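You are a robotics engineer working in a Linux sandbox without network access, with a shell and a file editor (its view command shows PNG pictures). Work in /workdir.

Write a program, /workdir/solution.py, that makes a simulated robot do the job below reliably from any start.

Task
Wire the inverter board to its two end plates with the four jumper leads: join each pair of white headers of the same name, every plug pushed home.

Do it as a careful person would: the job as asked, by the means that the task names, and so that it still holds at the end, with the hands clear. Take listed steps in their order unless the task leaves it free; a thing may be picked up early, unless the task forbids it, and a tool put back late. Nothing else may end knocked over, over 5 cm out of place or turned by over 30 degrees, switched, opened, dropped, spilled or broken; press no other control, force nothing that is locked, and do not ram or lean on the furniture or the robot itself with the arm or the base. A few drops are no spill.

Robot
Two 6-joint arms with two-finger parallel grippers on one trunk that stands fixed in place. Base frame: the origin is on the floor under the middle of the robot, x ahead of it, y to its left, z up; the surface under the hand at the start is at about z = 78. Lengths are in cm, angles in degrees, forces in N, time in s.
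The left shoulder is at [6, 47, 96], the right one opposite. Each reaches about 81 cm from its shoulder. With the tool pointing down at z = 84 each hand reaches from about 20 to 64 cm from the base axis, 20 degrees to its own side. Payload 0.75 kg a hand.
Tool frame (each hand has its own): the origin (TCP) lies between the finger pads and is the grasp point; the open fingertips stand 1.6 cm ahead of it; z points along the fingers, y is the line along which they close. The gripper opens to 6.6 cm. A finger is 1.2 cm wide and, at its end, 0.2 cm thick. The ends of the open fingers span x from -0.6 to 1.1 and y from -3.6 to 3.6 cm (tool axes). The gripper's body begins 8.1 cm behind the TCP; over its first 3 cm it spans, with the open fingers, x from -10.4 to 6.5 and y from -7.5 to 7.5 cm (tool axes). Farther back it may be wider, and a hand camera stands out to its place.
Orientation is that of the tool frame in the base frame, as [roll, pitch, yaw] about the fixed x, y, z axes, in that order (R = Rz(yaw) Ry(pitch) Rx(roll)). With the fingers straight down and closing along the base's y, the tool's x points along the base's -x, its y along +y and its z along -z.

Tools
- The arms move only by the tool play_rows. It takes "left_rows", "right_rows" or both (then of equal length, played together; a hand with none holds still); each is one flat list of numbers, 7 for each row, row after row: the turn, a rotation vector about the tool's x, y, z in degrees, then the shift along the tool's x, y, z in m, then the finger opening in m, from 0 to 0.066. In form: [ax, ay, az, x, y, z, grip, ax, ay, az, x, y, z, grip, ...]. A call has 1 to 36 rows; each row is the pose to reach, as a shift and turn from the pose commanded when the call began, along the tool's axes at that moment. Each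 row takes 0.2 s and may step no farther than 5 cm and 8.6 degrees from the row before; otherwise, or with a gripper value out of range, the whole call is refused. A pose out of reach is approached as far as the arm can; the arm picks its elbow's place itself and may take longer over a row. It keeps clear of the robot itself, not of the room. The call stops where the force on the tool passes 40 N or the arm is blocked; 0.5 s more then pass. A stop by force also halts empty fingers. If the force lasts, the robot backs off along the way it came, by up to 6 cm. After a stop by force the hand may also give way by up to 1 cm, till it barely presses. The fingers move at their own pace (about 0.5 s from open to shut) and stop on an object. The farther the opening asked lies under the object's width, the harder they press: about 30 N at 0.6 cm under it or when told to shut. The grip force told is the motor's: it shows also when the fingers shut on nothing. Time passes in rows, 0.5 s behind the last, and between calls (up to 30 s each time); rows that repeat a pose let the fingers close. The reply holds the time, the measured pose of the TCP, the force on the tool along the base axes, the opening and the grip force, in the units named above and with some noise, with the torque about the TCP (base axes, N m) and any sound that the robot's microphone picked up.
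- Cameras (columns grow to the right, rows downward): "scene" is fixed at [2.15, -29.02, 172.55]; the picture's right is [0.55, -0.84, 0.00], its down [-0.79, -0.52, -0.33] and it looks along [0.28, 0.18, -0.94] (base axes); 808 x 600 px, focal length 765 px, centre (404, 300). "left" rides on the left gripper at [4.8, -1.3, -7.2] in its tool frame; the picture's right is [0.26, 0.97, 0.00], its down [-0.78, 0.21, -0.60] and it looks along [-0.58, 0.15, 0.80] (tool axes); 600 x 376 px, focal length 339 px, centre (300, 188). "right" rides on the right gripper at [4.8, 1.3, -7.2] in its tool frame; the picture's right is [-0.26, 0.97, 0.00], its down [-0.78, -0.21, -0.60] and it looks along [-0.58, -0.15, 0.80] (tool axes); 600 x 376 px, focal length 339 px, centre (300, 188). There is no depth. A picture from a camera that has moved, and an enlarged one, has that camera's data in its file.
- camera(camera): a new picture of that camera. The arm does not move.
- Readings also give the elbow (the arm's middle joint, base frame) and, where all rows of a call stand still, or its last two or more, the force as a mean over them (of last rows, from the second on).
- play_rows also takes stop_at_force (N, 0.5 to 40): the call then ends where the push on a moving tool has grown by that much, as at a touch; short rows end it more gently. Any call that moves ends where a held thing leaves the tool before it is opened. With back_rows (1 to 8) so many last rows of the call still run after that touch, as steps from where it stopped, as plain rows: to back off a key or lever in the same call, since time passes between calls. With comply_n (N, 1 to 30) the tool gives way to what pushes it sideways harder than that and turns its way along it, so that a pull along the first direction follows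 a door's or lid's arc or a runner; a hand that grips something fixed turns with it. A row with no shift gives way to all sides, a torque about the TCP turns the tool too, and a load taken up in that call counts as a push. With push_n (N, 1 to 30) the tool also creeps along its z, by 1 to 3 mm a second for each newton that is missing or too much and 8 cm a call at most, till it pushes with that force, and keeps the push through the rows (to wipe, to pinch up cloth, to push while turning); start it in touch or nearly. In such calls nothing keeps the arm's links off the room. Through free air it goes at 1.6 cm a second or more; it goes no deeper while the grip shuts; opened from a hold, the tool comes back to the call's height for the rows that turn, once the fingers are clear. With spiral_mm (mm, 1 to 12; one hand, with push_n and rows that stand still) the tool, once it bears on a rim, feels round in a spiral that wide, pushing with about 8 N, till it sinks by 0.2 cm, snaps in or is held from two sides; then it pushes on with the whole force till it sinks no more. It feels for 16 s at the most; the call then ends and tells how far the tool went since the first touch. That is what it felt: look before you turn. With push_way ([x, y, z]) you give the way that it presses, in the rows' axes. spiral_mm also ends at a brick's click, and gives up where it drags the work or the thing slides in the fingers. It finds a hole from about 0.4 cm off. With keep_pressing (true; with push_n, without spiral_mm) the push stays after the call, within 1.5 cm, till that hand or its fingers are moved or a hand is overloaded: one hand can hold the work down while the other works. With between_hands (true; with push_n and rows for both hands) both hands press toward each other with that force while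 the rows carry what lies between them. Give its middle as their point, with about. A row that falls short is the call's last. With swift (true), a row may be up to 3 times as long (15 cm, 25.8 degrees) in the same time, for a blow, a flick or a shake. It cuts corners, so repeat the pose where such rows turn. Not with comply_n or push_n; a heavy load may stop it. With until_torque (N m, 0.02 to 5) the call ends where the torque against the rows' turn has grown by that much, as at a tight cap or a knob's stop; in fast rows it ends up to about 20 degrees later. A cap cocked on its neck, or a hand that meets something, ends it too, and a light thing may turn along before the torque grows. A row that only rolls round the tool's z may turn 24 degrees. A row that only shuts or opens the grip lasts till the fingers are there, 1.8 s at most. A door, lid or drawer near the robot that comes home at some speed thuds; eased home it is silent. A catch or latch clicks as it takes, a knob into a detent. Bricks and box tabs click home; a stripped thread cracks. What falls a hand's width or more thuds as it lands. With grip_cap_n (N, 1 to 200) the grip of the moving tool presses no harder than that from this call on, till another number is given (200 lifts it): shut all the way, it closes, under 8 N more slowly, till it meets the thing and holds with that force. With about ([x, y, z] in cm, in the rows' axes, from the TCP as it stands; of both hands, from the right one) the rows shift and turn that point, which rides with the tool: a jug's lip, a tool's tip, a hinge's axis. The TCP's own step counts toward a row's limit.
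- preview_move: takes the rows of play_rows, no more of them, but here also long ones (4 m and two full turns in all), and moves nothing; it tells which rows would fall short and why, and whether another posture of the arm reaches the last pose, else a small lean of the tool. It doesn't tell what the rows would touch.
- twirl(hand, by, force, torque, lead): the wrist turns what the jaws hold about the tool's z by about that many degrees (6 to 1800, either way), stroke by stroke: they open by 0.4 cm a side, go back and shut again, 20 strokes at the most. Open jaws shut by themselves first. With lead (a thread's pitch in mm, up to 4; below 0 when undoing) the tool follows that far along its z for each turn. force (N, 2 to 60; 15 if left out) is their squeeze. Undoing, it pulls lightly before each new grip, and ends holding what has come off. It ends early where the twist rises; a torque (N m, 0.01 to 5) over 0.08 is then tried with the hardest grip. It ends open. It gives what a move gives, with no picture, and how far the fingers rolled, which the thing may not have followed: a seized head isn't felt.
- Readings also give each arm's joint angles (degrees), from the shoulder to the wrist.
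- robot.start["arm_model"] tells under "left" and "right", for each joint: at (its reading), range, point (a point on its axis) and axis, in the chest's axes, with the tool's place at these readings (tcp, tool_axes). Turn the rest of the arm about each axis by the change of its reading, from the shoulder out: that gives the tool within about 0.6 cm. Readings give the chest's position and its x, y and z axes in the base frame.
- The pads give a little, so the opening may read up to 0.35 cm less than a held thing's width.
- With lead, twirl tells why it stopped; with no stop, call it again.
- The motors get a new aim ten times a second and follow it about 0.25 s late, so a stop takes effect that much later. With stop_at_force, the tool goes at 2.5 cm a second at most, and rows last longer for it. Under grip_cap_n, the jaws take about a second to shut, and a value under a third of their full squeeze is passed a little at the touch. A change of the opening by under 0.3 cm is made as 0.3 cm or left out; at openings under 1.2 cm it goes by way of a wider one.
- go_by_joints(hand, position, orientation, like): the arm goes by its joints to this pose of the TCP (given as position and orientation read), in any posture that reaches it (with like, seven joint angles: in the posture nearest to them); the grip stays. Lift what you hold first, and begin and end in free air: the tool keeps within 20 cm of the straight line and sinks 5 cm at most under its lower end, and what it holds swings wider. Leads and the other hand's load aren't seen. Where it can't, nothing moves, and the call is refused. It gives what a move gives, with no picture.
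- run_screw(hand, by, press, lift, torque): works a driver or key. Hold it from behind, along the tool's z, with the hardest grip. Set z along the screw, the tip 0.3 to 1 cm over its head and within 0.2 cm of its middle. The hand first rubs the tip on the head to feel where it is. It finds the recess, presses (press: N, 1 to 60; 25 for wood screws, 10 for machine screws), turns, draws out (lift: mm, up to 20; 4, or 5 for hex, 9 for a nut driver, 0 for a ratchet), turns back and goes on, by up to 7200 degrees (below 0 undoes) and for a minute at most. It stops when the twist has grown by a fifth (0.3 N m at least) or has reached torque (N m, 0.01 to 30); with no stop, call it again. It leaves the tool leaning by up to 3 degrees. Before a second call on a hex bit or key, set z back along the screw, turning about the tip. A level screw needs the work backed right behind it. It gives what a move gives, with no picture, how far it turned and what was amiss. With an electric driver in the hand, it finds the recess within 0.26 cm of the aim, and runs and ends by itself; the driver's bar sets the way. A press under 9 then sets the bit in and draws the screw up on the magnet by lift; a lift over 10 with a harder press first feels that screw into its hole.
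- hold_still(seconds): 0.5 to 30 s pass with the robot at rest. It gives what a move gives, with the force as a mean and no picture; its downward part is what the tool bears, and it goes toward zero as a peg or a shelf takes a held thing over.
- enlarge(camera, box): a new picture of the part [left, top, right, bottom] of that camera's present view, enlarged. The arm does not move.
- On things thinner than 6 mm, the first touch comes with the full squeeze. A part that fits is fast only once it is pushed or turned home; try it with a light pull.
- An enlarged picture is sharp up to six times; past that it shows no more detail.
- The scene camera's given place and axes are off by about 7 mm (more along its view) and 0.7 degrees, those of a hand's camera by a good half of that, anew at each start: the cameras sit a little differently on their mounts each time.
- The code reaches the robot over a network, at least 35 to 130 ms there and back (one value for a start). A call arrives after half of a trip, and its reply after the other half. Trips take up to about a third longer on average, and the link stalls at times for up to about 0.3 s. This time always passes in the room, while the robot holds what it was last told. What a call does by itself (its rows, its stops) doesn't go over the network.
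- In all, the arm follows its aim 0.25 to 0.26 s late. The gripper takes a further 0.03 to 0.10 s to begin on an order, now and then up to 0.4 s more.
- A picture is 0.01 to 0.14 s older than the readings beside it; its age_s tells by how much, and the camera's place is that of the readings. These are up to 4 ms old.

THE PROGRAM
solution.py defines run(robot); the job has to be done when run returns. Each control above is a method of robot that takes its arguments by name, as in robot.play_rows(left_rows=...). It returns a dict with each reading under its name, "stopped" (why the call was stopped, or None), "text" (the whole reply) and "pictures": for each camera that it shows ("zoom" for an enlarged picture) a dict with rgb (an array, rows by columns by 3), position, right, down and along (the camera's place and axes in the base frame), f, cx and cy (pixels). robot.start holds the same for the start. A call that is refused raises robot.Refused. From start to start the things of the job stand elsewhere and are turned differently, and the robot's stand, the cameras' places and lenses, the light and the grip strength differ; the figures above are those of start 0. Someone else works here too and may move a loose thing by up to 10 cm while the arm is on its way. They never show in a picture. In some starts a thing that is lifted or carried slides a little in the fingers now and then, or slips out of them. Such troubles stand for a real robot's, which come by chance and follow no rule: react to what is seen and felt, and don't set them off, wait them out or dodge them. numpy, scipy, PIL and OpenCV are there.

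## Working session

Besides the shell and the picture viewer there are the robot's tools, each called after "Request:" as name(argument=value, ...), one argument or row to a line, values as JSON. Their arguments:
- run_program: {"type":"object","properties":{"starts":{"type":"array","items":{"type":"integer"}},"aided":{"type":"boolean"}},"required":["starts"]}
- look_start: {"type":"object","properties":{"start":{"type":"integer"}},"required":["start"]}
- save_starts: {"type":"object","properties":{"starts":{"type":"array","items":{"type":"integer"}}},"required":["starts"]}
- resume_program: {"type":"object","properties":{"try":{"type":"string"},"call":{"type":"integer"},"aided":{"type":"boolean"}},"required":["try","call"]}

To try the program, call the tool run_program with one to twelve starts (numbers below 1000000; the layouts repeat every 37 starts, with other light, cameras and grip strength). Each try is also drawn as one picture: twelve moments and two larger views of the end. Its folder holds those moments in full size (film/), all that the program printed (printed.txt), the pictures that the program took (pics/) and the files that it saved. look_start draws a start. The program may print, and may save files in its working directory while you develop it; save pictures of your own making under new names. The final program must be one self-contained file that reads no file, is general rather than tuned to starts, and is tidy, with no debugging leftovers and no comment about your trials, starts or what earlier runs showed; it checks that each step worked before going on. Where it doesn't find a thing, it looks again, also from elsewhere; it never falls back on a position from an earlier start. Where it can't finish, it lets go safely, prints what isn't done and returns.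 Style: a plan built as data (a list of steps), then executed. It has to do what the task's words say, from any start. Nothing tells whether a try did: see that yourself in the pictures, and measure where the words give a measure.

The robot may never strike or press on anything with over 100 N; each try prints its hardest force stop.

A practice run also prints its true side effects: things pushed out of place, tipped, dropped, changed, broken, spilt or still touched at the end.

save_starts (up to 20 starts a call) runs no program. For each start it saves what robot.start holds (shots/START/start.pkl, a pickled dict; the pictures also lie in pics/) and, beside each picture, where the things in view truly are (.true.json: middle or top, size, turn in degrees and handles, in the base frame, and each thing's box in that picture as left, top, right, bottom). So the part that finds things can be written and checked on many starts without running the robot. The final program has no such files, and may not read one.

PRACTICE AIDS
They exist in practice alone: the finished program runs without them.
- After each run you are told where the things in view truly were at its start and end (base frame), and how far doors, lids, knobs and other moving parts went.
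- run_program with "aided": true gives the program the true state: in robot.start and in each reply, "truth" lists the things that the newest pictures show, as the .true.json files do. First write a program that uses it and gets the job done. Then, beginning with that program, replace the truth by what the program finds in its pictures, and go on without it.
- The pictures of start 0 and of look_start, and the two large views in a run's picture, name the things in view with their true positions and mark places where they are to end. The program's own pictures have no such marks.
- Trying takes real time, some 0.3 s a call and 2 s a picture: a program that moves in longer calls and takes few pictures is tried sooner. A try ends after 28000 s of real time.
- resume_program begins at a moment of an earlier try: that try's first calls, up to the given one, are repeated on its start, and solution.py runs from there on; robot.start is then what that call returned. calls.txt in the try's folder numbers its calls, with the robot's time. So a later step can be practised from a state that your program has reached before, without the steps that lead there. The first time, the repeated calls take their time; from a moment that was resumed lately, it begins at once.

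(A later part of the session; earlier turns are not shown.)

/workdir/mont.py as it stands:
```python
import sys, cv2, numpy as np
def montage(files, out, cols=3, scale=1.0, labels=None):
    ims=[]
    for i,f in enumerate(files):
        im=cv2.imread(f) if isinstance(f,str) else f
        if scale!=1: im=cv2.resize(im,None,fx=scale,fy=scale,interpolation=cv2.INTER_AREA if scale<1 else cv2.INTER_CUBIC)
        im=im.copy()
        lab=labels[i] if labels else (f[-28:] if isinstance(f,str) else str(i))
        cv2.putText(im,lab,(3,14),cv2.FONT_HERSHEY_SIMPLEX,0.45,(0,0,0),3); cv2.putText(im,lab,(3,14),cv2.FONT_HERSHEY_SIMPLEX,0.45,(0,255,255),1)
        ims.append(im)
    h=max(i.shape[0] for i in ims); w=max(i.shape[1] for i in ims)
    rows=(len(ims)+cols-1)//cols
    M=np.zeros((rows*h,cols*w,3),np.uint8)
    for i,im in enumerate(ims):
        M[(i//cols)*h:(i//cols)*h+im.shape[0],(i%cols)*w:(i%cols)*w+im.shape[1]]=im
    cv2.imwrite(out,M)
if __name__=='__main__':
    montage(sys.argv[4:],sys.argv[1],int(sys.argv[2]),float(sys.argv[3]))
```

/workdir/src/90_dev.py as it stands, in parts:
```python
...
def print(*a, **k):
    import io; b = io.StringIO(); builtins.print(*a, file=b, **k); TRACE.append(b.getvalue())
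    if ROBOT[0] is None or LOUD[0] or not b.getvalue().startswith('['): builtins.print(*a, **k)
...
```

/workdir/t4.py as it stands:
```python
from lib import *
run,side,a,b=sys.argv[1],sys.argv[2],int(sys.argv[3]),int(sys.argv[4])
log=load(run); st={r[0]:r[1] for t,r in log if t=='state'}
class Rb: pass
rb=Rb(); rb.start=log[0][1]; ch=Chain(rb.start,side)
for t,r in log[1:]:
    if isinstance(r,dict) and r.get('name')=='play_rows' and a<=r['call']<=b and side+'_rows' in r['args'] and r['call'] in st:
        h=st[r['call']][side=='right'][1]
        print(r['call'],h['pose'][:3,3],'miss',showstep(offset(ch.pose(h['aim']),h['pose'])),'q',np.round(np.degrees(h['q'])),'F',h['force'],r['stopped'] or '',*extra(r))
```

```bash
cd /workdir && python3 mont.py tmp/a.png 3 0.7 runs/033_start4/dbg_238_plug.jpg runs/033_start4/dbg_242_plug.jpg runs/033_start5/dbg_180_header.jpg runs/033_start5/dbg_250_plug.jpg runs/033_start5/dbg_252_plug.jpg runs/033_start5/dbg_183_header.jpg runs/033_start0/dbg_162_plug.jpg runs/033_start0/dbg_164_plug.jpg runs/033_start0/dbg_167_plug.jpg;  python3 t4.py 033_start4 right 236 242 | cut -c1-200; python3 t4.py 033_start5 right 249 252 | cut -c1-200;python3 t4.py 033_start0 left 155 169 | cut -c1-200; grep renew runs/033*/trace.txt
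```

```text
236 [ 45.42 -16.15  92.73] miss [ 0.2   0.13  0.68  0.4  -0.73 -0.05] q [ 46.  12. 118. -95.  19. -60.] F [0.6 1.7 4. ] 
237 [ 47.39 -16.59  83.37] miss [-0.11 -0.06  0.13 -0.11  0.24 -0.17] q [  39.   26.  117. -152.   12. -156.] F [-9.1 -5.4  4.5] 
239 [ 47.99 -16.11  83.02] miss [-0.09 -0.2   0.07 -0.59  0.08  0.2 ] q [  41.   27.  110.  -79.   14. -106.] F [-8.  -5.7  3.9] 
240 [ 49.22 -15.16  83.11] miss [-0.13 -0.08  0.08 -0.36 -0.12  0.52] q [ 37.  29. 102.  -9.  15. -52.] F [-9.8 -7.6  2.8] 
241 [ 50.54 -15.11  82.54] miss [ 0.28  0.35  0.59 -0.02 -0.76  0.46] q [ 31.  32. 101.  49.  16.  -6.] F [0.7 0.3 3.6] 
249 [48.82 -6.05 83.57] miss [-0.07 -0.2   0.26  0.06 -0.01 -0.07] q [ 48.  36.  93. -64.  16. 125.] F [-5.5 -7.   5. ] 
251 [50.87 -5.7  82.32] miss [-0.05  0.14  0.33  0.2  -0.04  0.06] q [42. 41. 82.  2. 21. 54.] F [-10.3  -8.3   2. ] 
156 [33.64 -8.25 83.75] miss [ 0.23 -0.37  0.82 -0.32 -0.62  0.33] q [ 69.  41.  83. -51.  24. 123.] F [-0.2 -0.4  3.7] 
158 [34.49 -9.47 82.19] miss [ 0.03  0.03  0.4   0.29 -0.02  0.19] q [ 68.  45.  79. -50.  22. 123.] F [-4.1 11.6  4.8] 
160 [35.1  -9.89 81.35] miss [ 0.05  0.14  0.37  0.1  -0.02  0.26] q [ 68.  47.  77. -48.  21. 120.] F [-5.4 12.7  4.8] 
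161 [ 35.38 -10.73  80.55] miss [ 0.07 -0.13  0.33 -0.36  0.14 -0.05] q [ 68.  49.  74. -46.  22. 118.] F [-4.7 13.6  4.7] 
163 [34.42 -9.25 81.67] miss [ 0.25  0.34 -1.18  1.17  0.39  0.61] q [ 68.  45.  80. -48.  21. 121.] F [  6.3 -15.6  -7.4] 
165 [35.   -9.82 81.28] miss [ 0.15 -0.26  0.92 -0.51 -0.44  0.16] q [ 67.  46.  80. -59.  17. 130.] F [ 0.9 -2.8  2.9] 
166 [ 35.28 -10.47  80.51] miss [-0.09  0.13  0.38 -0.14 -0.1   0.23] q [ 67.  48.  78. -58.  17. 129.] F [-3.5 10.6  7.7] 
168 [34.63 -9.6  81.64] miss [ 0.09  0.61 -1.77  1.31  0.56  0.29] q [ 68.  46.  76. -40.  25. 118.] F [ 1.4 -0.8 -8. ] 
```

View /workdir/tmp/a.png

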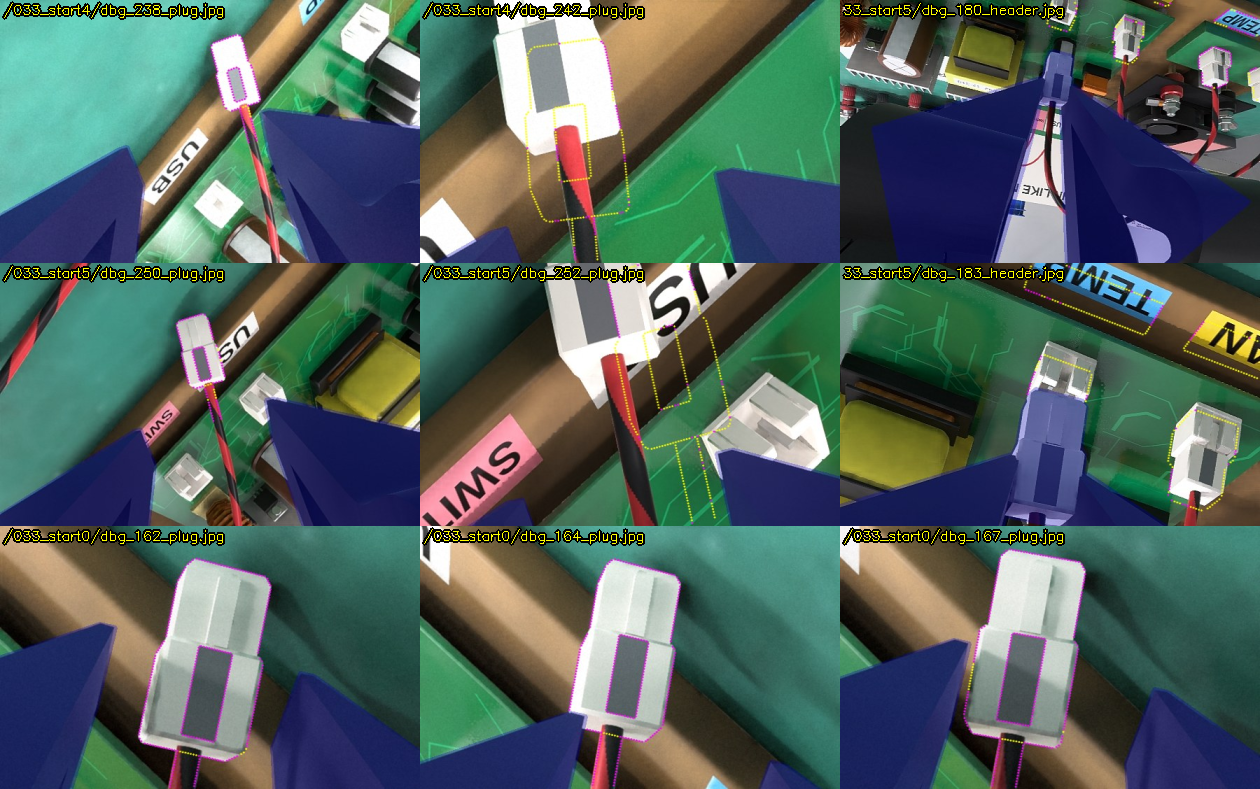

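```bash
cd /workdir && python3 - <<'EOF'
import cv2,numpy as np
a=cv2.imread('runs/033_start4/dbg_008_jig.jpg'); b=cv2.imread('runs/033_start1/dbg_112_jig.jpg'); print(a.shape,b.shape)
cv2.imwrite('tmp/a.png',np.hstack([a[:,:700],cv2.resize(b,None,fx=2/3,fy=2/3,interpolation=cv2.INTER_AREA)[:752,:700]]))
EOF
```

```text
(752, 1200, 3) (1128, 1800, 3)
```

View /workdir/tmp/a.png

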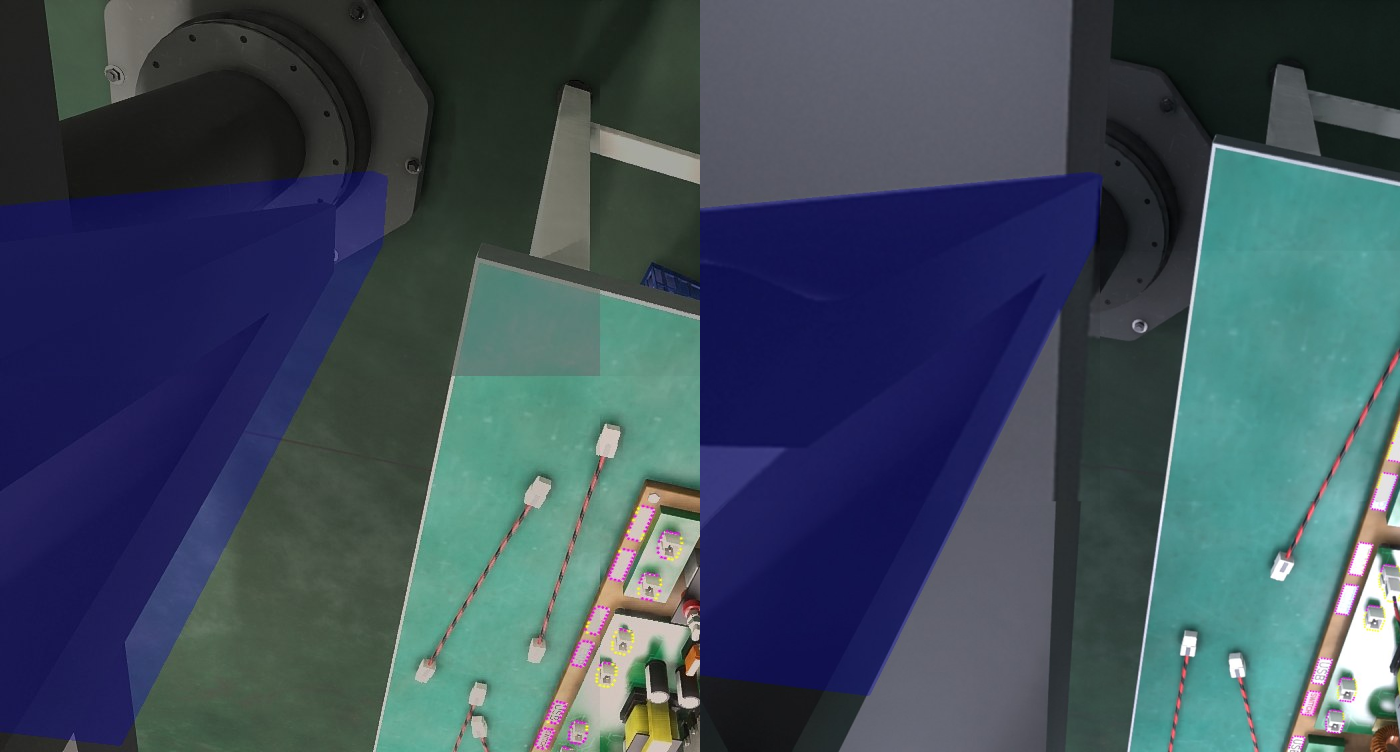

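```bash
cd /workdir && wc -l src/*.py && cat src/10_base.py src/20_arm.py
```

```text
   74 src/10_base.py
  209 src/20_arm.py
  238 src/30_vision.py
   58 src/35_shapes.py
   77 src/40_hand.py
   75 src/50_jig.py
  173 src/55_leads.py
  116 src/70_station.py
  121 src/72_take.py
  215 src/74_plug.py
   87 src/76_ends.py
  101 src/90_dev.py
 1544 total
import itertools

import cv2
import numpy as np
from scipy.spatial.transform import Rotation

X, Y, Z = np.eye(3)
BENCH = 78.0            # height of the bench top
OPEN = 6.6              # widest finger opening


# ---------------------------------------------------------------- geometry

def unit(v):
    v = np.asarray(v, float)
    return v / np.linalg.norm(v, axis=-1, keepdims=True)


def frame(axes=np.eye(3), origin=(0, 0, 0)):
    """A 4x4 pose from its axes (columns) and its origin."""
    T = np.eye(4)
    T[:3, :3], T[:3, 3] = axes, origin
    return T


def shift(v):
    return frame(origin=v)


def turn(axis, degrees):
    return frame(Rotation.from_rotvec(unit(axis) * np.radians(degrees)).as_matrix())


def turn_about(point, axis, degrees):
    return shift(point) @ turn(axis, degrees) @ shift(-np.asarray(point))


def inverse(T):
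    return frame(T[:3, :3].T, -T[:3, :3].T @ T[:3, 3])


def place(T, points):
    return np.asarray(points, float) @ T[:3, :3].T + T[:3, 3]


def rotvec(R):
    return Rotation.from_matrix(R[:3, :3]).as_rotvec()


def nudge(T, step):
    """T moved by step[:3] and turned about its own origin by step[3:] (base axes, radians)."""
    return frame(Rotation.from_rotvec(step[3:6]).as_matrix() @ T[:3, :3], T[:3, 3] + step[:3])


def offset(A, B):
    """The step that nudges pose A onto pose B."""
    return np.r_[B[:3, 3] - A[:3, 3], rotvec(B[:3, :3] @ A[:3, :3].T)]


def gap(A, B):
    """Distance (cm) and angle (degrees) between two poses."""
    step = offset(A, B)
    return np.linalg.norm(step[:3]), np.degrees(np.linalg.norm(step[3:]))


def axes_from(x, z):
    """Right-handed axes with the given z and an x as near to the given one as may be."""
    z = unit(z)
    y = unit(np.cross(z, x))
    return np.c_[np.cross(y, z), y, z]


class Trouble(Exception):
    """A step did not work."""


# ---------------------------------------------------------------- arms

class Chain:
    """Kinematics of one arm, from the robot's own arm model."""
    JOINTS = [0, 1, 3, 4, 5, 6]
    WEIGHT = np.array([1, 1, 1, 15, 15, 15.0])

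    def __init__(self, start, side):
        model = start['arm_model'][side]
        chest = frame(np.array(start['chest axes']).T, start['chest position'])
        self.rest = np.radians(model['at'])[self.JOINTS]
        self.limits = np.radians(model['range'])[self.JOINTS]
        self.limits[4, 0] = np.radians(1)       # the wrist stays bent to one side
        self.points = place(chest, model['point'])[self.JOINTS]
        self.axes = unit(np.array(model['axis'])[self.JOINTS] @ chest[:3, :3].T)
        tool_axes = Rotation.from_matrix(np.array(model['tool_axes']).T).as_matrix()
        self.tool = chest @ frame(tool_axes, model['tcp'])

    def forward(self, q):
        """Tool pose and Jacobian at joint angles q."""
        T, points, axes = np.eye(4), [], []
        turns = Rotation.from_rotvec(self.axes * (q - self.rest)[:, None]).as_matrix()
        for point, axis, R in zip(self.points, self.axes, turns):
            points.append(place(T, point))
            axes.append(T[:3, :3] @ axis)
            T = T @ frame(R, point - R @ point)
        T = T @ self.tool
        return T, np.vstack([np.cross(axes, T[:3, 3] - np.array(points)).T, np.transpose(axes)])

    def pose(self, q):
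        return self.forward(q)[0]

    def solve(self, T, q):
        """Joint angles near q that give tool pose T, or None."""
        for _ in range(40):
            now, J = self.forward(q)
            error, J = offset(now, T) * self.WEIGHT, J * self.WEIGHT[:, None]
            if np.linalg.norm(error) < 1e-3:
                return q
            step = np.linalg.solve(J.T @ J + 0.05 * np.eye(6), J.T @ error)
            q = q + step / max(1.0, np.abs(step).max() / 0.4)
        return None

    def margin(self, q):
        """Degrees left to the nearest joint limit."""
        return np.degrees(np.minimum(q - self.limits[:, 0], self.limits[:, 1] - q).min())

    def posture(self, T):
        """The usual posture (elbow up, wrist not flipped) for tool pose T, or None."""
        wrist = place(T, [0, 0, -20]) - self.points[0]
        heading = np.arctan2(wrist[1], wrist[0]) * self.axes[0, 2]
        for roll in (0.0, -1.5, 1.5):
            q = self.solve(T, np.array([heading, 0.6, 1.6, roll, 1.0, 0.0]))
            if q is None:
                continue
            q = (q + np.pi) % (2 * np.pi) - np.pi
            if q[4] < 0:
                q[3:] = (np.array([q[3] + np.pi, -q[4], q[5] + np.pi]) + np.pi) % (2 * np.pi) - np.pi
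            if self.margin(q) > 0:
                return q
        return None

    def carry(self, q, point, target):
        """q with its first three joints changed so that a point of the tool lies at target."""
        q = q.copy()
        for _ in range(20):
            T, J = self.forward(q)
            lever = T[:3, :3] @ point
            error = target - T[:3, 3] - lever
            if np.linalg.norm(error) < 1e-3:
                break
            J = J[:3, :3] + np.cross(J[3:, :3].T, lever).T
            q[:3] += np.linalg.solve(J.T @ J + 0.5 * np.eye(3), J.T @ error)
        return q


class Arm:
    """One arm: its readings, and moves that allow for its soft, sticky joints."""
    TRAIL = np.radians([0.18, 0.7, 0.4, 0.2, 0.3, 0.3])     # how far a joint stops short of its aim
    STIFFNESS = np.array([62, 260, 280, 55, 115, 15.0])     # N m for each radian between a joint and its aim
    TIP = np.array([0.25, 0.0, 1.3])                        # the point that paths are laid out for

    def __init__(self, robot, side):
        self.robot, self.side = robot, side
        self.sign = 1 if side == 'left' else -1
        self.chain = Chain(robot.start, side)
        self.read(robot.start)
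        self.aim = self.q.copy()        # the joint angles last asked for
        self.unsure = False             # whether the robot may have changed its aim by itself
        self.grip = min(self.width, OPEN)

    def read(self, reply):
        """Take over the readings of a reply."""
        side = self.side
        self.reply = reply
        self.pose = frame(Rotation.from_euler('xyz', reply[side + '_orientation'], degrees=True).as_matrix(),
                          reply[side + '_position'])
        self.width = reply[side + '_grip_width']
        self.force = np.array(reply[side + '_contact_force'])
        rough = np.radians(reply[side + '_joint angles'])[Chain.JOINTS]
        fine = self.chain.solve(self.pose, rough)
        self.q = fine if fine is not None and np.abs(fine - rough).max() < 0.02 else rough
        return reply

    def play(self, path, grip=None):
        """Run through a list of joint aims."""
        if grip is not None:
            self.grip = grip
        for first in range(0, len(path), 36):
            part = path[first:first + 36]
            back = inverse(self.chain.pose(self.aim))
            rows = []
            for q in part:
                step = back @ self.chain.pose(q)
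                rows += [*np.degrees(rotvec(step)), *step[:3, 3] / 100, self.grip / 100]
            reply = self.read(self.robot.play_rows(**{self.side + '_rows': [float(v) for v in rows]}))
            self.aim = part[-1].copy()
            if reply['stopped']:
                self.aim, self.unsure = self.q.copy(), True
                raise Trouble(f"the {self.side} arm was stopped: {reply['stopped']}")
        return reply

    def renew_aim(self):
        """In free air, where the arm is not where it was sent: swing it to and fro to find the robot's own aim."""
        distance, angle = gap(self.pose, self.chain.pose(self.aim))
        if self.unsure or distance > 1.2 or angle > 2.5:
            middle, trails = self.aim, []
            for swing in -1, 1, -1:
                self.play([middle + swing * 1.6 * self.TRAIL] * 2)
                trails.append(self.aim - self.q)
            DBG('renew', distance, angle, np.degrees(np.mean(trails[1:], 0)))
            self.aim, self.unsure = self.aim - np.mean(trails[1:], 0), False
            self.play([middle] * 2)

    def wait(self, seconds):
        self.read(self.robot.hold_still(seconds=seconds))

    def spaced(self, path, pace):
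        """A path from the present aim, cut into rows of at most pace cm."""
        rows, last = [], self.aim
        for q in path:
            distance, angle = gap(self.chain.pose(last), self.chain.pose(q))
            count = int(np.ceil(max(distance / pace, angle / min(7.0, 4 * pace),
                                    np.degrees(np.abs(q - last).max()) / 10, 1e-6)))
            rows += list(np.linspace(last, q, count + 1)[1:])
            last = q
        return rows

    def leading(self, q, since):
        """The aim that brings the joints to q when they come from since."""
        return q + self.TRAIL * np.clip((q - since) / np.radians(0.2), -1, 1)

    def route(self, via, q_end):
        """Joint path on which the fingertips follow the points via, then go to posture q_end."""
        points = np.array([place(self.pose, self.TIP), *via, place(self.chain.pose(q_end), self.TIP)])
        lengths = np.r_[0, np.cumsum(np.linalg.norm(np.diff(points, axis=0), axis=1) + 1e-3)]
        count = int(max(lengths[-1] / 2.5, np.degrees(np.abs(q_end - self.q).max()) / 6)) + 1
        path = []
        for share in np.linspace(0, 1, count + 1)[1:-1]:
            target = [np.interp(share * lengths[-1], lengths, column) for column in points.T]
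            path.append(self.chain.carry(self.q + share * (q_end - self.q), self.TIP, target))
        return path + [q_end]

    def go(self, T, via=(), grip=None, pace=3.0):
        """Move the tool to pose T; the wrist turns evenly on the way."""
        near = gap(self.pose, T)[1] < 15
        q_end = self.chain.solve(T, self.q) if near else self.chain.posture(T)
        if q_end is None or self.chain.margin(q_end) < 1:
            raise Trouble(f'the {self.side} hand cannot reach {np.round(T[:3, 3], 1)}')
        path = self.route(via, q_end)
        path[-1] = self.leading(q_end, path[-2] if len(path) > 1 else self.q)
        return self.play(self.spaced(path, pace), grip)

    def land(self, T, start):
        """Come slowly from pose start to pose T, aiming off by what the first half of the way has shown."""
        half = nudge(start, offset(start, T) / 2)
        self.go(half, pace=0.5)
        self.go(shift(0.7 * offset(self.pose, half)[:3]) @ T, pace=0.3)

    def bear(self, T, force, point, rows=4):
        """Aim at pose T, which is near, and beyond it so far that a point of the tool pushes with this force."""
        start = self.pose @ shift(point)
        step = offset(start, T @ shift(point))
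        path = [self.q]
        for share in np.arange(1, rows + 1) / rows:
            path.append(self.chain.solve(nudge(start, share * step) @ shift(-point), path[-1]))
            if path[-1] is None or self.chain.margin(path[-1]) < 0:
                raise Trouble(f'the {self.side} hand cannot reach {np.round(T[:3, 3], 1)}')
        J = self.chain.forward(path[-1])[1]
        torques = (J[:3] + np.cross(J[3:].T, T[:3, :3] @ point).T).T @ force / 100
        beyond = self.leading(path[-1], self.q) - path[-1] + torques / self.STIFFNESS
        aims = np.array(path[1:]) + np.linspace(self.aim - self.q, beyond, rows + 1)[1:]
        self.unsure |= self.chain.margin(aims[-1]) < 1
        return self.play(self.spaced(aims, 2.0) + [aims[-1]] * 2)

    def relax(self):
        """Stop pushing: aim at where the joints are."""
        for _ in range(2):
            self.play(self.spaced([self.q], 1.0) + [self.q])

    def reach(self, T):
        """Degrees to spare in the joints at tool pose T; below zero when it is out of reach."""
        q = self.chain.posture(T)
        return -1.0 if q is None else self.chain.margin(q)

    def set_grip(self, width):
        return self.play([self.aim] * 3, width)
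```

```bash
cd /workdir && cat src/30_vision.py src/35_shapes.py src/40_hand.py
```

```text
# ---------------------------------------------------------------- fitting shapes to pictures

WHITE, BRIGHT, GREEN = 0, 1, 2      # channels: the least and the greatest of the three colours, and green
BORDER = 150                        # the farthest that an outline is slid, in pixels


class View:
    """A picture with its camera. What is found in it is in the base frame as that hand reads it."""

    def __init__(self, picture):
        self.rgb = np.asarray(picture['rgb'], np.float32)
        axes = np.array([picture['right'], picture['down'], picture['along']], float).T
        self.pose = frame(Rotation.from_matrix(axes).as_matrix(), picture['position'])
        self.eye = self.pose[:3, 3]
        self.f = float(picture['f'])
        self.centre = np.array([picture['cx'], picture['cy']], float)
        self.size = np.array(self.rgb.shape[1::-1])
        smooth = cv2.GaussianBlur(self.rgb, (0, 0), 0.7)
        self.channels = [smooth.min(2), smooth.max(2), smooth[..., 1].copy()]
        self.hidden = np.zeros(self.rgb.shape[:2], np.uint8)
        self.slopes = {}

    def local(self, points):
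        return (np.asarray(points, float) - self.eye) @ self.pose[:3, :3]

    def pixels(self, points):
        p = self.local(points)
        return self.centre + self.f * p[..., :2] / np.maximum(p[..., 2:], 0.3)

    def rays(self, pixels):
        flat = (np.asarray(pixels, float) - self.centre) / self.f
        return unit(np.concatenate([flat, np.ones_like(flat[..., :1])], -1)) @ self.pose[:3, :3].T

    def on_level(self, pixels, height):
        rays = self.rays(pixels)
        return self.eye + rays * (height - self.eye[2]) / np.minimum(rays[..., 2:], -1e-3)

    def scale(self, point):
        """Pixels per cm at a point."""
        return self.f / max(self.local(point)[2], 0.3)

    def hide(self, corners, margin=3):
        """Mark the part of the picture that a convex body covers."""
        hull = cv2.convexHull(np.clip(self.pixels(corners), -2e4, 2e4).astype(np.int32))
        cv2.fillConvexPoly(self.hidden, hull, 1)
        cv2.polylines(self.hidden, [hull], True, 1, 2 * margin)

    def shows(self, pixels, border=3):
        inside = np.all((pixels > border) & (pixels < self.size - border), -1)
        u = np.clip(pixels, 0, self.size - 1).astype(int)
        return inside & (self.hidden[u[..., 1], u[..., 0]] == 0)

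    def slope(self, channel, blur):
        """The channel's gradient, squashed to a length under one, with an empty border."""
        if (channel, blur) not in self.slopes:
            image = cv2.GaussianBlur(self.channels[channel], (0, 0), blur)
            g = np.dstack([cv2.Sobel(image, -1, 1, 0, scale=1 / 8), cv2.Sobel(image, -1, 0, 1, scale=1 / 8)])
            g /= np.linalg.norm(g, axis=2, keepdims=True) + 8 / blur
            g[self.hidden > 0] = 0
            self.slopes[channel, blur] = np.pad(g, ((BORDER, BORDER), (BORDER, BORDER), (0, 0)))
        return self.slopes[channel, blur]


def lookup(image, pixels):
    u = (pixels - 0.5).astype(np.float32)
    return cv2.remap(image, u[..., 0], u[..., 1], cv2.INTER_LINEAR, borderMode=cv2.BORDER_REPLICATE)


class Part:
    """A convex piece of a shape, lighter (sign 1) or darker (-1) than what lies round it."""

    def __init__(self, name, corners, channel=WHITE, sign=1, facing=None, behind=(), keep=None):
        self.name, self.corners = name, np.array(corners, float)
        self.channel, self.sign, self.facing, self.behind, self.keep = channel, sign, facing, behind, keep


def moved(shape, T, tag):
    """A copy of a shape at pose T, with its parts' names tagged."""
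    return [Part((tag, part.name), place(T, part.corners), part.channel, part.sign,
                 None if part.facing is None else T[:3, :3] @ part.facing, [(tag, name) for name in part.behind])
            for part in shape]


def block(x, y, z, bevel=0.0):
    """Corners of a box with bevelled edges, given its three ranges."""
    corners = []
    for ends in itertools.product((0, 1), repeat=3):
        corner = np.array([span[end] for span, end in zip((x, y, z), ends)], float)
        inward = bevel * (1 - 2 * np.array(ends))
        corners += [corner + inward * (1 - axis) for axis in np.eye(3)] if bevel else [corner]
    return np.array(corners)


def outside(hull, pixels, margin):
    """Which pixels lie farther than margin outside a convex polygon."""
    edges = np.roll(hull, -1, 0) - hull
    normals = edges[:, ::-1] * [1, -1] / (np.linalg.norm(edges, axis=1, keepdims=True) + 1e-9)
    normals *= np.sign(np.sum(normals * (hull - hull.mean(0)), 1, keepdims=True))
    return np.max(np.sum((pixels[:, None] - hull) * normals, 2), 1) > margin


class Outline:
    """Points on the edges that a shape at pose T shows in a view, with their light-to-dark normals."""

    def __init__(self, view, shape, T, spacing=4.0):
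        hulls, rows = {}, [np.zeros((0, 7))]
        for part in shape:
            world = place(T, part.corners)
            flat = view.pixels(world)
            if view.local(world)[:, 2].min() < 1.5 or (flat.max(0) < 0).any() or (flat.min(0) > view.size).any():
                continue
            if part.facing is not None and unit(view.eye - world[0]) @ T[:3, :3] @ part.facing < 0.12:
                continue
            order = cv2.convexHull(flat.astype(np.float32), returnPoints=False).ravel()
            hulls[part.name] = part.corners[order], flat[order]
        for index, part in enumerate(shape):
            if part.name not in hulls:
                continue
            corners, flat = hulls[part.name]
            along = np.roll(flat, -1, 0) - flat
            lengths = np.linalg.norm(along, axis=1)
            counts = np.where(lengths > 4, np.clip(lengths // spacing, 1, 60), 0).astype(int)
            edge = np.repeat(np.arange(len(flat)), counts)
            if not len(edge):
                continue
            share = np.concatenate([(np.arange(n) + 0.75) / (n + 0.5) for n in counts])[:, None]
            points = corners[edge] + share * (np.roll(corners, -1, 0) - corners)[edge]
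            normals = along[edge, ::-1] * [1, -1] / lengths[edge, None]
            normals *= part.sign * np.sign(np.sum(normals * (flat[edge] - flat.mean(0)), 1, keepdims=True))
            pixels = view.pixels(place(T, points))
            good = view.shows(pixels)
            for name in part.behind:
                if name in hulls:
                    good &= outside(hulls[name][1], pixels, 1.5)
            if part.keep:
                good &= part.keep(points)
            rows.append(np.c_[points, normals, np.full((len(edge), 2), [part.channel, index])][good])
        table = np.vstack(rows)
        self.view, self.points, self.normals = view, table[:, :3], table[:, 3:5]
        self.channel, self.part = table[:, 5].astype(int), table[:, 6].astype(int)
        self.pixels = view.pixels(place(T, self.points))

    def measure(self, reach):
        """For each point, how far along its normal the picture's edge lies (nan where there is none)."""
        if not len(self.points):
            return np.zeros(0)
        steps = np.arange(-reach - 1.5, reach + 1.51, 0.5)
        line = self.pixels[:, None] + self.normals[:, None] * steps[:, None]
        side = self.normals[:, None, ::-1] * [1, -1]
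        profile = np.zeros(line.shape[:2])
        for channel in np.unique(self.channel):
            rows = self.channel == channel
            profile[rows] = sum(lookup(self.view.channels[channel], line[rows] + k * side[rows]) for k in (-1.5, 0, 1.5)) / 3
        drop, steps = (profile[:, :-4] - profile[:, 4:]) / 2, steps[2:-2]
        before, here, after = drop[:, :-2], drop[:, 1:-1], drop[:, 2:]
        merit = np.where((here >= before) & (here > after) & (here > 2.0), np.sqrt(np.abs(here)), 0)
        merit = merit * np.exp(-0.5 * (steps[1:-1] / reach) ** 2)
        best = np.arange(len(drop)), merit.argmax(1)
        fine = 0.25 * (before[best] - after[best]) / np.minimum(before[best] - 2 * here[best] + after[best], -1e-6)
        return np.where(merit[best] > 0, steps[1:-1][best[1]] + fine, np.nan)

    def slide(self, reach, blur):
        """The shift in the picture that best lays the outline on edges, and how well (0 to 1)."""
        reach = int(reach)
        total = np.zeros((2 * reach + 1, 2 * reach + 1), np.float32)
        for channel in np.unique(self.channel):
            slope = self.view.slope(channel, blur)
            rows = self.channel == channel
            for (u, v), normal in zip(self.pixels[rows].astype(int) + BORDER - reach, self.normals[rows].astype(np.float32)):
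                total += np.maximum(-slope[v:v + 2 * reach + 1, u:u + 2 * reach + 1] @ normal, 0) ** 2
        v, u = np.unravel_index(total.argmax(), total.shape)
        return np.array([u - reach, v - reach], float), total[v, u] / (len(self.points) + 10)


class Fit:
    """A pose found by fit(), with the share of each part's outline that lies on edges."""

    def __init__(self, pose, shape, parts, hits, spread):
        self.pose, self.spread = pose, spread
        self.count = len(hits)
        self.score = hits.sum() / (len(hits) + 5)
        self.merit = 3 * hits.sum() - 2 * len(hits)
        self.parts = {shape[i].name: (hits[parts == i].mean(), int(np.sum(parts == i))) for i in np.unique(parts)}

    def support(self, name):
        return self.parts.get(name, (0.0, 0))[0]


def fit(views, shape, T, sigma, reaches, prior=None, axes=np.eye(3)):
    """Move a shape from pose T onto the edges in the views.

    reaches are the search widths (cm) of the rounds; sigma (cm, degrees; along axes) ties the pose to prior.
    """
    prior = T if prior is None else prior
    sigma = np.r_[np.ones(3) * sigma[0], np.radians(np.ones(3) * sigma[1])]
    tie = np.kron(np.eye(2), axes.T) / sigma[:, None]
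    bloom, normal = 0.0, np.eye(7)
    for reach in reaches:
        seen = []
        for view in views:
            outline = Outline(view, shape, T)
            width = max(2.0, reach * view.scale(T[:3, 3]))
            found = outline.measure(width)
            good = np.isfinite(found)
            edges = outline.pixels[good] + outline.normals[good] * found[good, None]
            seen.append((view, outline.points[good], outline.normals[good], edges, max(0.5, width / 4)))
        for _ in range(4):
            rows, wants = [np.c_[tie, np.zeros(6)], np.eye(7)[6:] / 0.3], [tie @ offset(T, prior), [-bloom / 0.3]]
            for view, points, normals, edges, noise in seen:
                world = place(T, points)
                p = view.local(world)
                pull = np.c_[normals, -np.sum(normals * p[:, :2], 1) / p[:, 2]] * view.f / p[:, 2:] @ view.pose[:3, :3].T
                miss = np.sum((edges - view.pixels(world)) * normals, 1) - bloom
                weight = 1 / (1 + (miss / noise / 1.5) ** 2) / (2 * noise)
                rows.append(np.c_[pull, np.cross(world - T[:3, 3], pull), np.ones(len(p))] * weight[:, None])
                wants.append(miss * weight)
            A = np.vstack(rows)
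            normal = A.T @ A
            step = np.linalg.solve(normal, A.T @ np.concatenate(wants))
            T, bloom = nudge(T, step), bloom + step[6]
    outlines = [Outline(view, shape, T) for view in views]
    hits = np.concatenate([np.abs(outline.measure(2.5) - bloom) < 1.0 for outline in outlines])
    spread = np.sqrt(np.diag(np.linalg.inv(normal)))
    result = Fit(T, shape, np.concatenate([outline.part for outline in outlines]), hits, spread)
    result.bloom = bloom
    return result


def seek(view, shape, poses, reach, keep=1, blur=1.5):
    """The best few of these poses, each first slid across the view by up to reach cm."""
    ranked = []
    for T in poses:
        scale = view.scale(T[:3, 3])
        move, merit = Outline(view, shape, T, 4 * blur).slide(min(reach * scale, BORDER), blur)
        ranked.append((merit, shift(view.pose[:3, :2] @ move / scale) @ T))
    return [T for _, T in sorted(ranked, key=lambda entry: -entry[0])[:keep]]


# ---------------------------------------------------------------- the parts' shapes

# A plug's x is its key side (the one with the stripe and the rib), its z points to its tip.
NOSE_TIP = np.array([0, 0, 0.978])
PIVOT = np.array([0, 0, -0.8])                              # about where it turns between the fingers
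PLUG_BODY = block((-0.426, 0.426), (-0.538, 0.538), (-0.978, 0.098), 0.06)
PLUG_NOSE = np.vstack([block((-0.313, 0.313), (-0.47, 0.47), (0.098, 0.88)),
                       block((-0.313, 0.313), (-0.4, 0.4), (0.88, 0.978))])
STRIPE = block((0.437, 0.437), (-0.183, 0.183), (-0.91, 0.044))
PLUG = [Part('body', PLUG_BODY, behind=['nose']), Part('nose', PLUG_NOSE, behind=['body']),
        Part('stripe', STRIPE, sign=-1, facing=X)]
STUB = [[0.13 * np.cos(a), 0.13 * np.sin(a), z] for a in np.arange(8) * np.pi / 4 for z in (-2.2, -0.978)]
WIRED_PLUG = PLUG + [Part('wire', STUB, GREEN, -1, behind=['body'], keep=lambda p: np.abs(p[:, 2] + 1.6) < 0.55)]
PUSHES = 4, 9, 14, 19, 24, 28
WIRE = 19.0                                                 # length of a lead between its plugs

# The jig's z is up and its x points away from the robot; its origin is on the line of the headers' mouths.
SLOTS = np.array([18.0, 14.0, 8.0, 4.0, -4.0, -8.0, -14.0, -18.0])
RIM = 2.4                                                   # height of the mouths over the bench
HEADER = block((-0.614, 0.484), (-0.644, 0.644), (-1.015, 0.0), 0.02)
MOUTH = block((-0.35, 0.33), (-0.49, 0.49), (-0.015, -0.015))
LABEL = block((-2.477, -1.471), (-1.5, 1.5), (-1.8, -1.8))
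SEATED = frame(np.diag([-1.0, 1.0, -1.0]), [0, 0, 0.1])     # a plug that is home, in its header's frame


def jig_shape(origin, plugged=()):
    """Headers, labels and the plugs that are in, with the point y = origin as their origin."""
    parts = []
    for slot, y in enumerate(SLOTS - origin):
        parts += [Part(('header', slot), HEADER + y * Y, behind=[('plug', slot)]),
                  Part(('label', slot), LABEL + y * Y, BRIGHT)]
        if slot in plugged:
            parts.append(Part(('plug', slot), place(SEATED, PLUG_BODY) + y * Y, behind=[('header', slot)]))
    return parts


def finger_corners(width, side, length):
    """The last length cm of one finger, in the tool frame."""
    return [[x, side * (width / 2 + y), 1.6 - back] for back in (0, length)
            for x in (-0.25 - 0.354 * back, 0.75 + 0.188 * back) for y in (0.095 * back, 0.166 + 0.454 * back)]


def finger_shape(width):
    return [Part(side, finger_corners(width, side, 2.0), BRIGHT, -1, keep=lambda p: p[:, 2] > -0.35) for side in (1, -1)]


# Outer points of the gripper without its fingertips: fingers, rail, camera, mount and wrist.
GRIPPER = np.vstack([finger_corners(2.2, 1, 3.0)[4:], finger_corners(2.2, -1, 3.0)[4:],
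                     block((-2.7, 3.1), (-3.7, 3.7), (-5.0, -5.0)), block((-2.2, 2.2), (-3.8, 3.8), (-8.0, -10.5)),
                     block((-1.6, 1.6), (-5.7, 5.7), (-8.0, -10.5)), block((-1.0, 1.0), (-7.6, 7.6), (-8.0, -10.5)),
                     block((-11.2, -7.0), (-2.4, 2.4), (-10.5, -14.5)), block((-3.5, 3.5), (-3.5, 3.5), (-16.0, -22.0))])
CAMERA = block((0.2, 2.0), (-0.9, 0.9), (-1.6, 0.0))        # its housing, from the camera's place

# What stands on the bench, as boxes in the jig's frame: bench, plate, boards, parts, chart.
FIXTURES = np.array([[(-99, -99, -99), (99, 99, -RIM)], [(-3.2, -21.2, -9), (12, 21.2, -1.7)],
                     [(-1.4, -20, -9), (12, 20, -1.0)], [(2.3, -21, -9), (12, 21, 3.0)], [(11, -1, -9), (30, 21, 10.2)]])


# ---------------------------------------------------------------- a hand with its camera

def pointing(heading, tilt):
    """Tool axes: tilted from straight down toward a heading, with the camera on the opposite side."""
    z = np.sin(np.radians(tilt)) * unit(heading) - np.cos(np.radians(tilt)) * Z
    return axes_from(-unit(heading), z)


class Hand(Arm):
    """An arm with its camera. fingers is where that camera sees the tool, in the tool frame as read."""
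    PICTURE = np.array([600.0, 376.0])

    def __init__(self, robot, side):
        super().__init__(robot, side)
        self.camera = inverse(self.pose) @ View(robot.start['pictures'][side]).pose
        self.focal = robot.start['pictures'][side]['f']
        self.fingers = np.eye(4)

    def view(self, picture, mask=True):
        view = View(picture)
        view.tool = view.pose @ inverse(self.camera)
        for side in (1, -1) * mask:
            view.hide(place(view.tool @ self.fingers, finger_corners(self.width, side, 6.0)))
        return view

    def enlarged(self, corner, zoom):
        box = [float(v) for v in (*corner, *(corner + self.PICTURE / zoom))]
        return self.robot.enlarge(camera=self.side, box=box)['pictures']['zoom']

    def look(self, at=None, zoom=1.0, mask=True):
        """A new view; with at and zoom, enlarged round that point."""
        if at is None:
            return self.view(self.robot.camera(camera=self.side)['pictures'][self.side], mask)
        p = place(inverse(self.pose @ self.camera), at)
        size = self.PICTURE / zoom
        corner = np.clip(self.PICTURE / 2 + self.focal * p[:2] / p[2] - size / 2, 0, self.PICTURE - size)
        return self.view(self.enlarged(corner, zoom), mask)

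    def scan(self, points, zoom):
        """The whole picture at zoom times the size, filled in with enlargements where it shows these points."""
        picture = dict(self.robot.camera(camera=self.side)['pictures'][self.side])
        plain = self.view(picture)
        pixels = plain.pixels(points)
        rgb = cv2.resize(plain.rgb, None, fx=zoom, fy=zoom, interpolation=cv2.INTER_CUBIC)
        width, height = plain.size
        for i, j in np.unique((pixels[plain.shows(pixels)] * zoom // plain.size).astype(int), axis=0):
            tile = np.asarray(self.enlarged(self.PICTURE * (i, j) / zoom, zoom)['rgb'], np.float32)
            patch = rgb[j * height:(j + 1) * height, i * width:(i + 1) * width]
            patch[:] = tile * patch.mean((0, 1)) / tile.mean((0, 1))
        picture.update(rgb=rgb, f=plain.f * zoom, cx=plain.centre[0] * zoom, cy=plain.centre[1] * zoom)
        return self.view(picture)

    def vantage(self, target, heading, slant, distance):
        """The tool pose from which the camera sees target above the fingers, slant degrees from straight down."""
        axes = pointing(heading, slant - 19)
        eye = target - distance * pointing(heading, slant)[:, 2]
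        return frame(axes, eye - axes @ self.camera[:3, 3])

    def find_fingers(self):
        """Measure where the camera sees the fingertips; the bench has to be behind them."""
        view = self.look(place(self.pose, [0.25, 0, 1.2]), 2.2, mask=False)
        shape = finger_shape(self.width)
        ray = unit(view.tool[:3, 3] - view.eye)
        starts = seek(view, shape, [shift(ray * d) @ view.tool for d in np.arange(-0.9, 1.0, 0.3)], 1.0, keep=2)
        best = max((fit([view], shape, T, (1.0, 0.4), (0.1, 0.06, 0.03, 0.02)) for T in starts), key=lambda f: f.score)
        DBG('fingers', view, shape, best, inverse(view.tool) @ best.pose)
        if best.score < 0.7:
            raise Trouble('the fingertips were not found in the picture')
        self.fingers = inverse(view.tool) @ best.pose

    def room(self, T, boxes):
        """The gripper's least distance from these boxes with the tool at pose T, both in the jig's frame."""
        points = place(T, np.vstack([GRIPPER, CAMERA + self.camera[:3, 3]]))[:, None]
        beyond = np.maximum(boxes[:, 0] - points, points - boxes[:, 1])
        return (np.linalg.norm(np.maximum(beyond, 0), axis=2) + np.minimum(beyond.max(2), 0)).min()
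```

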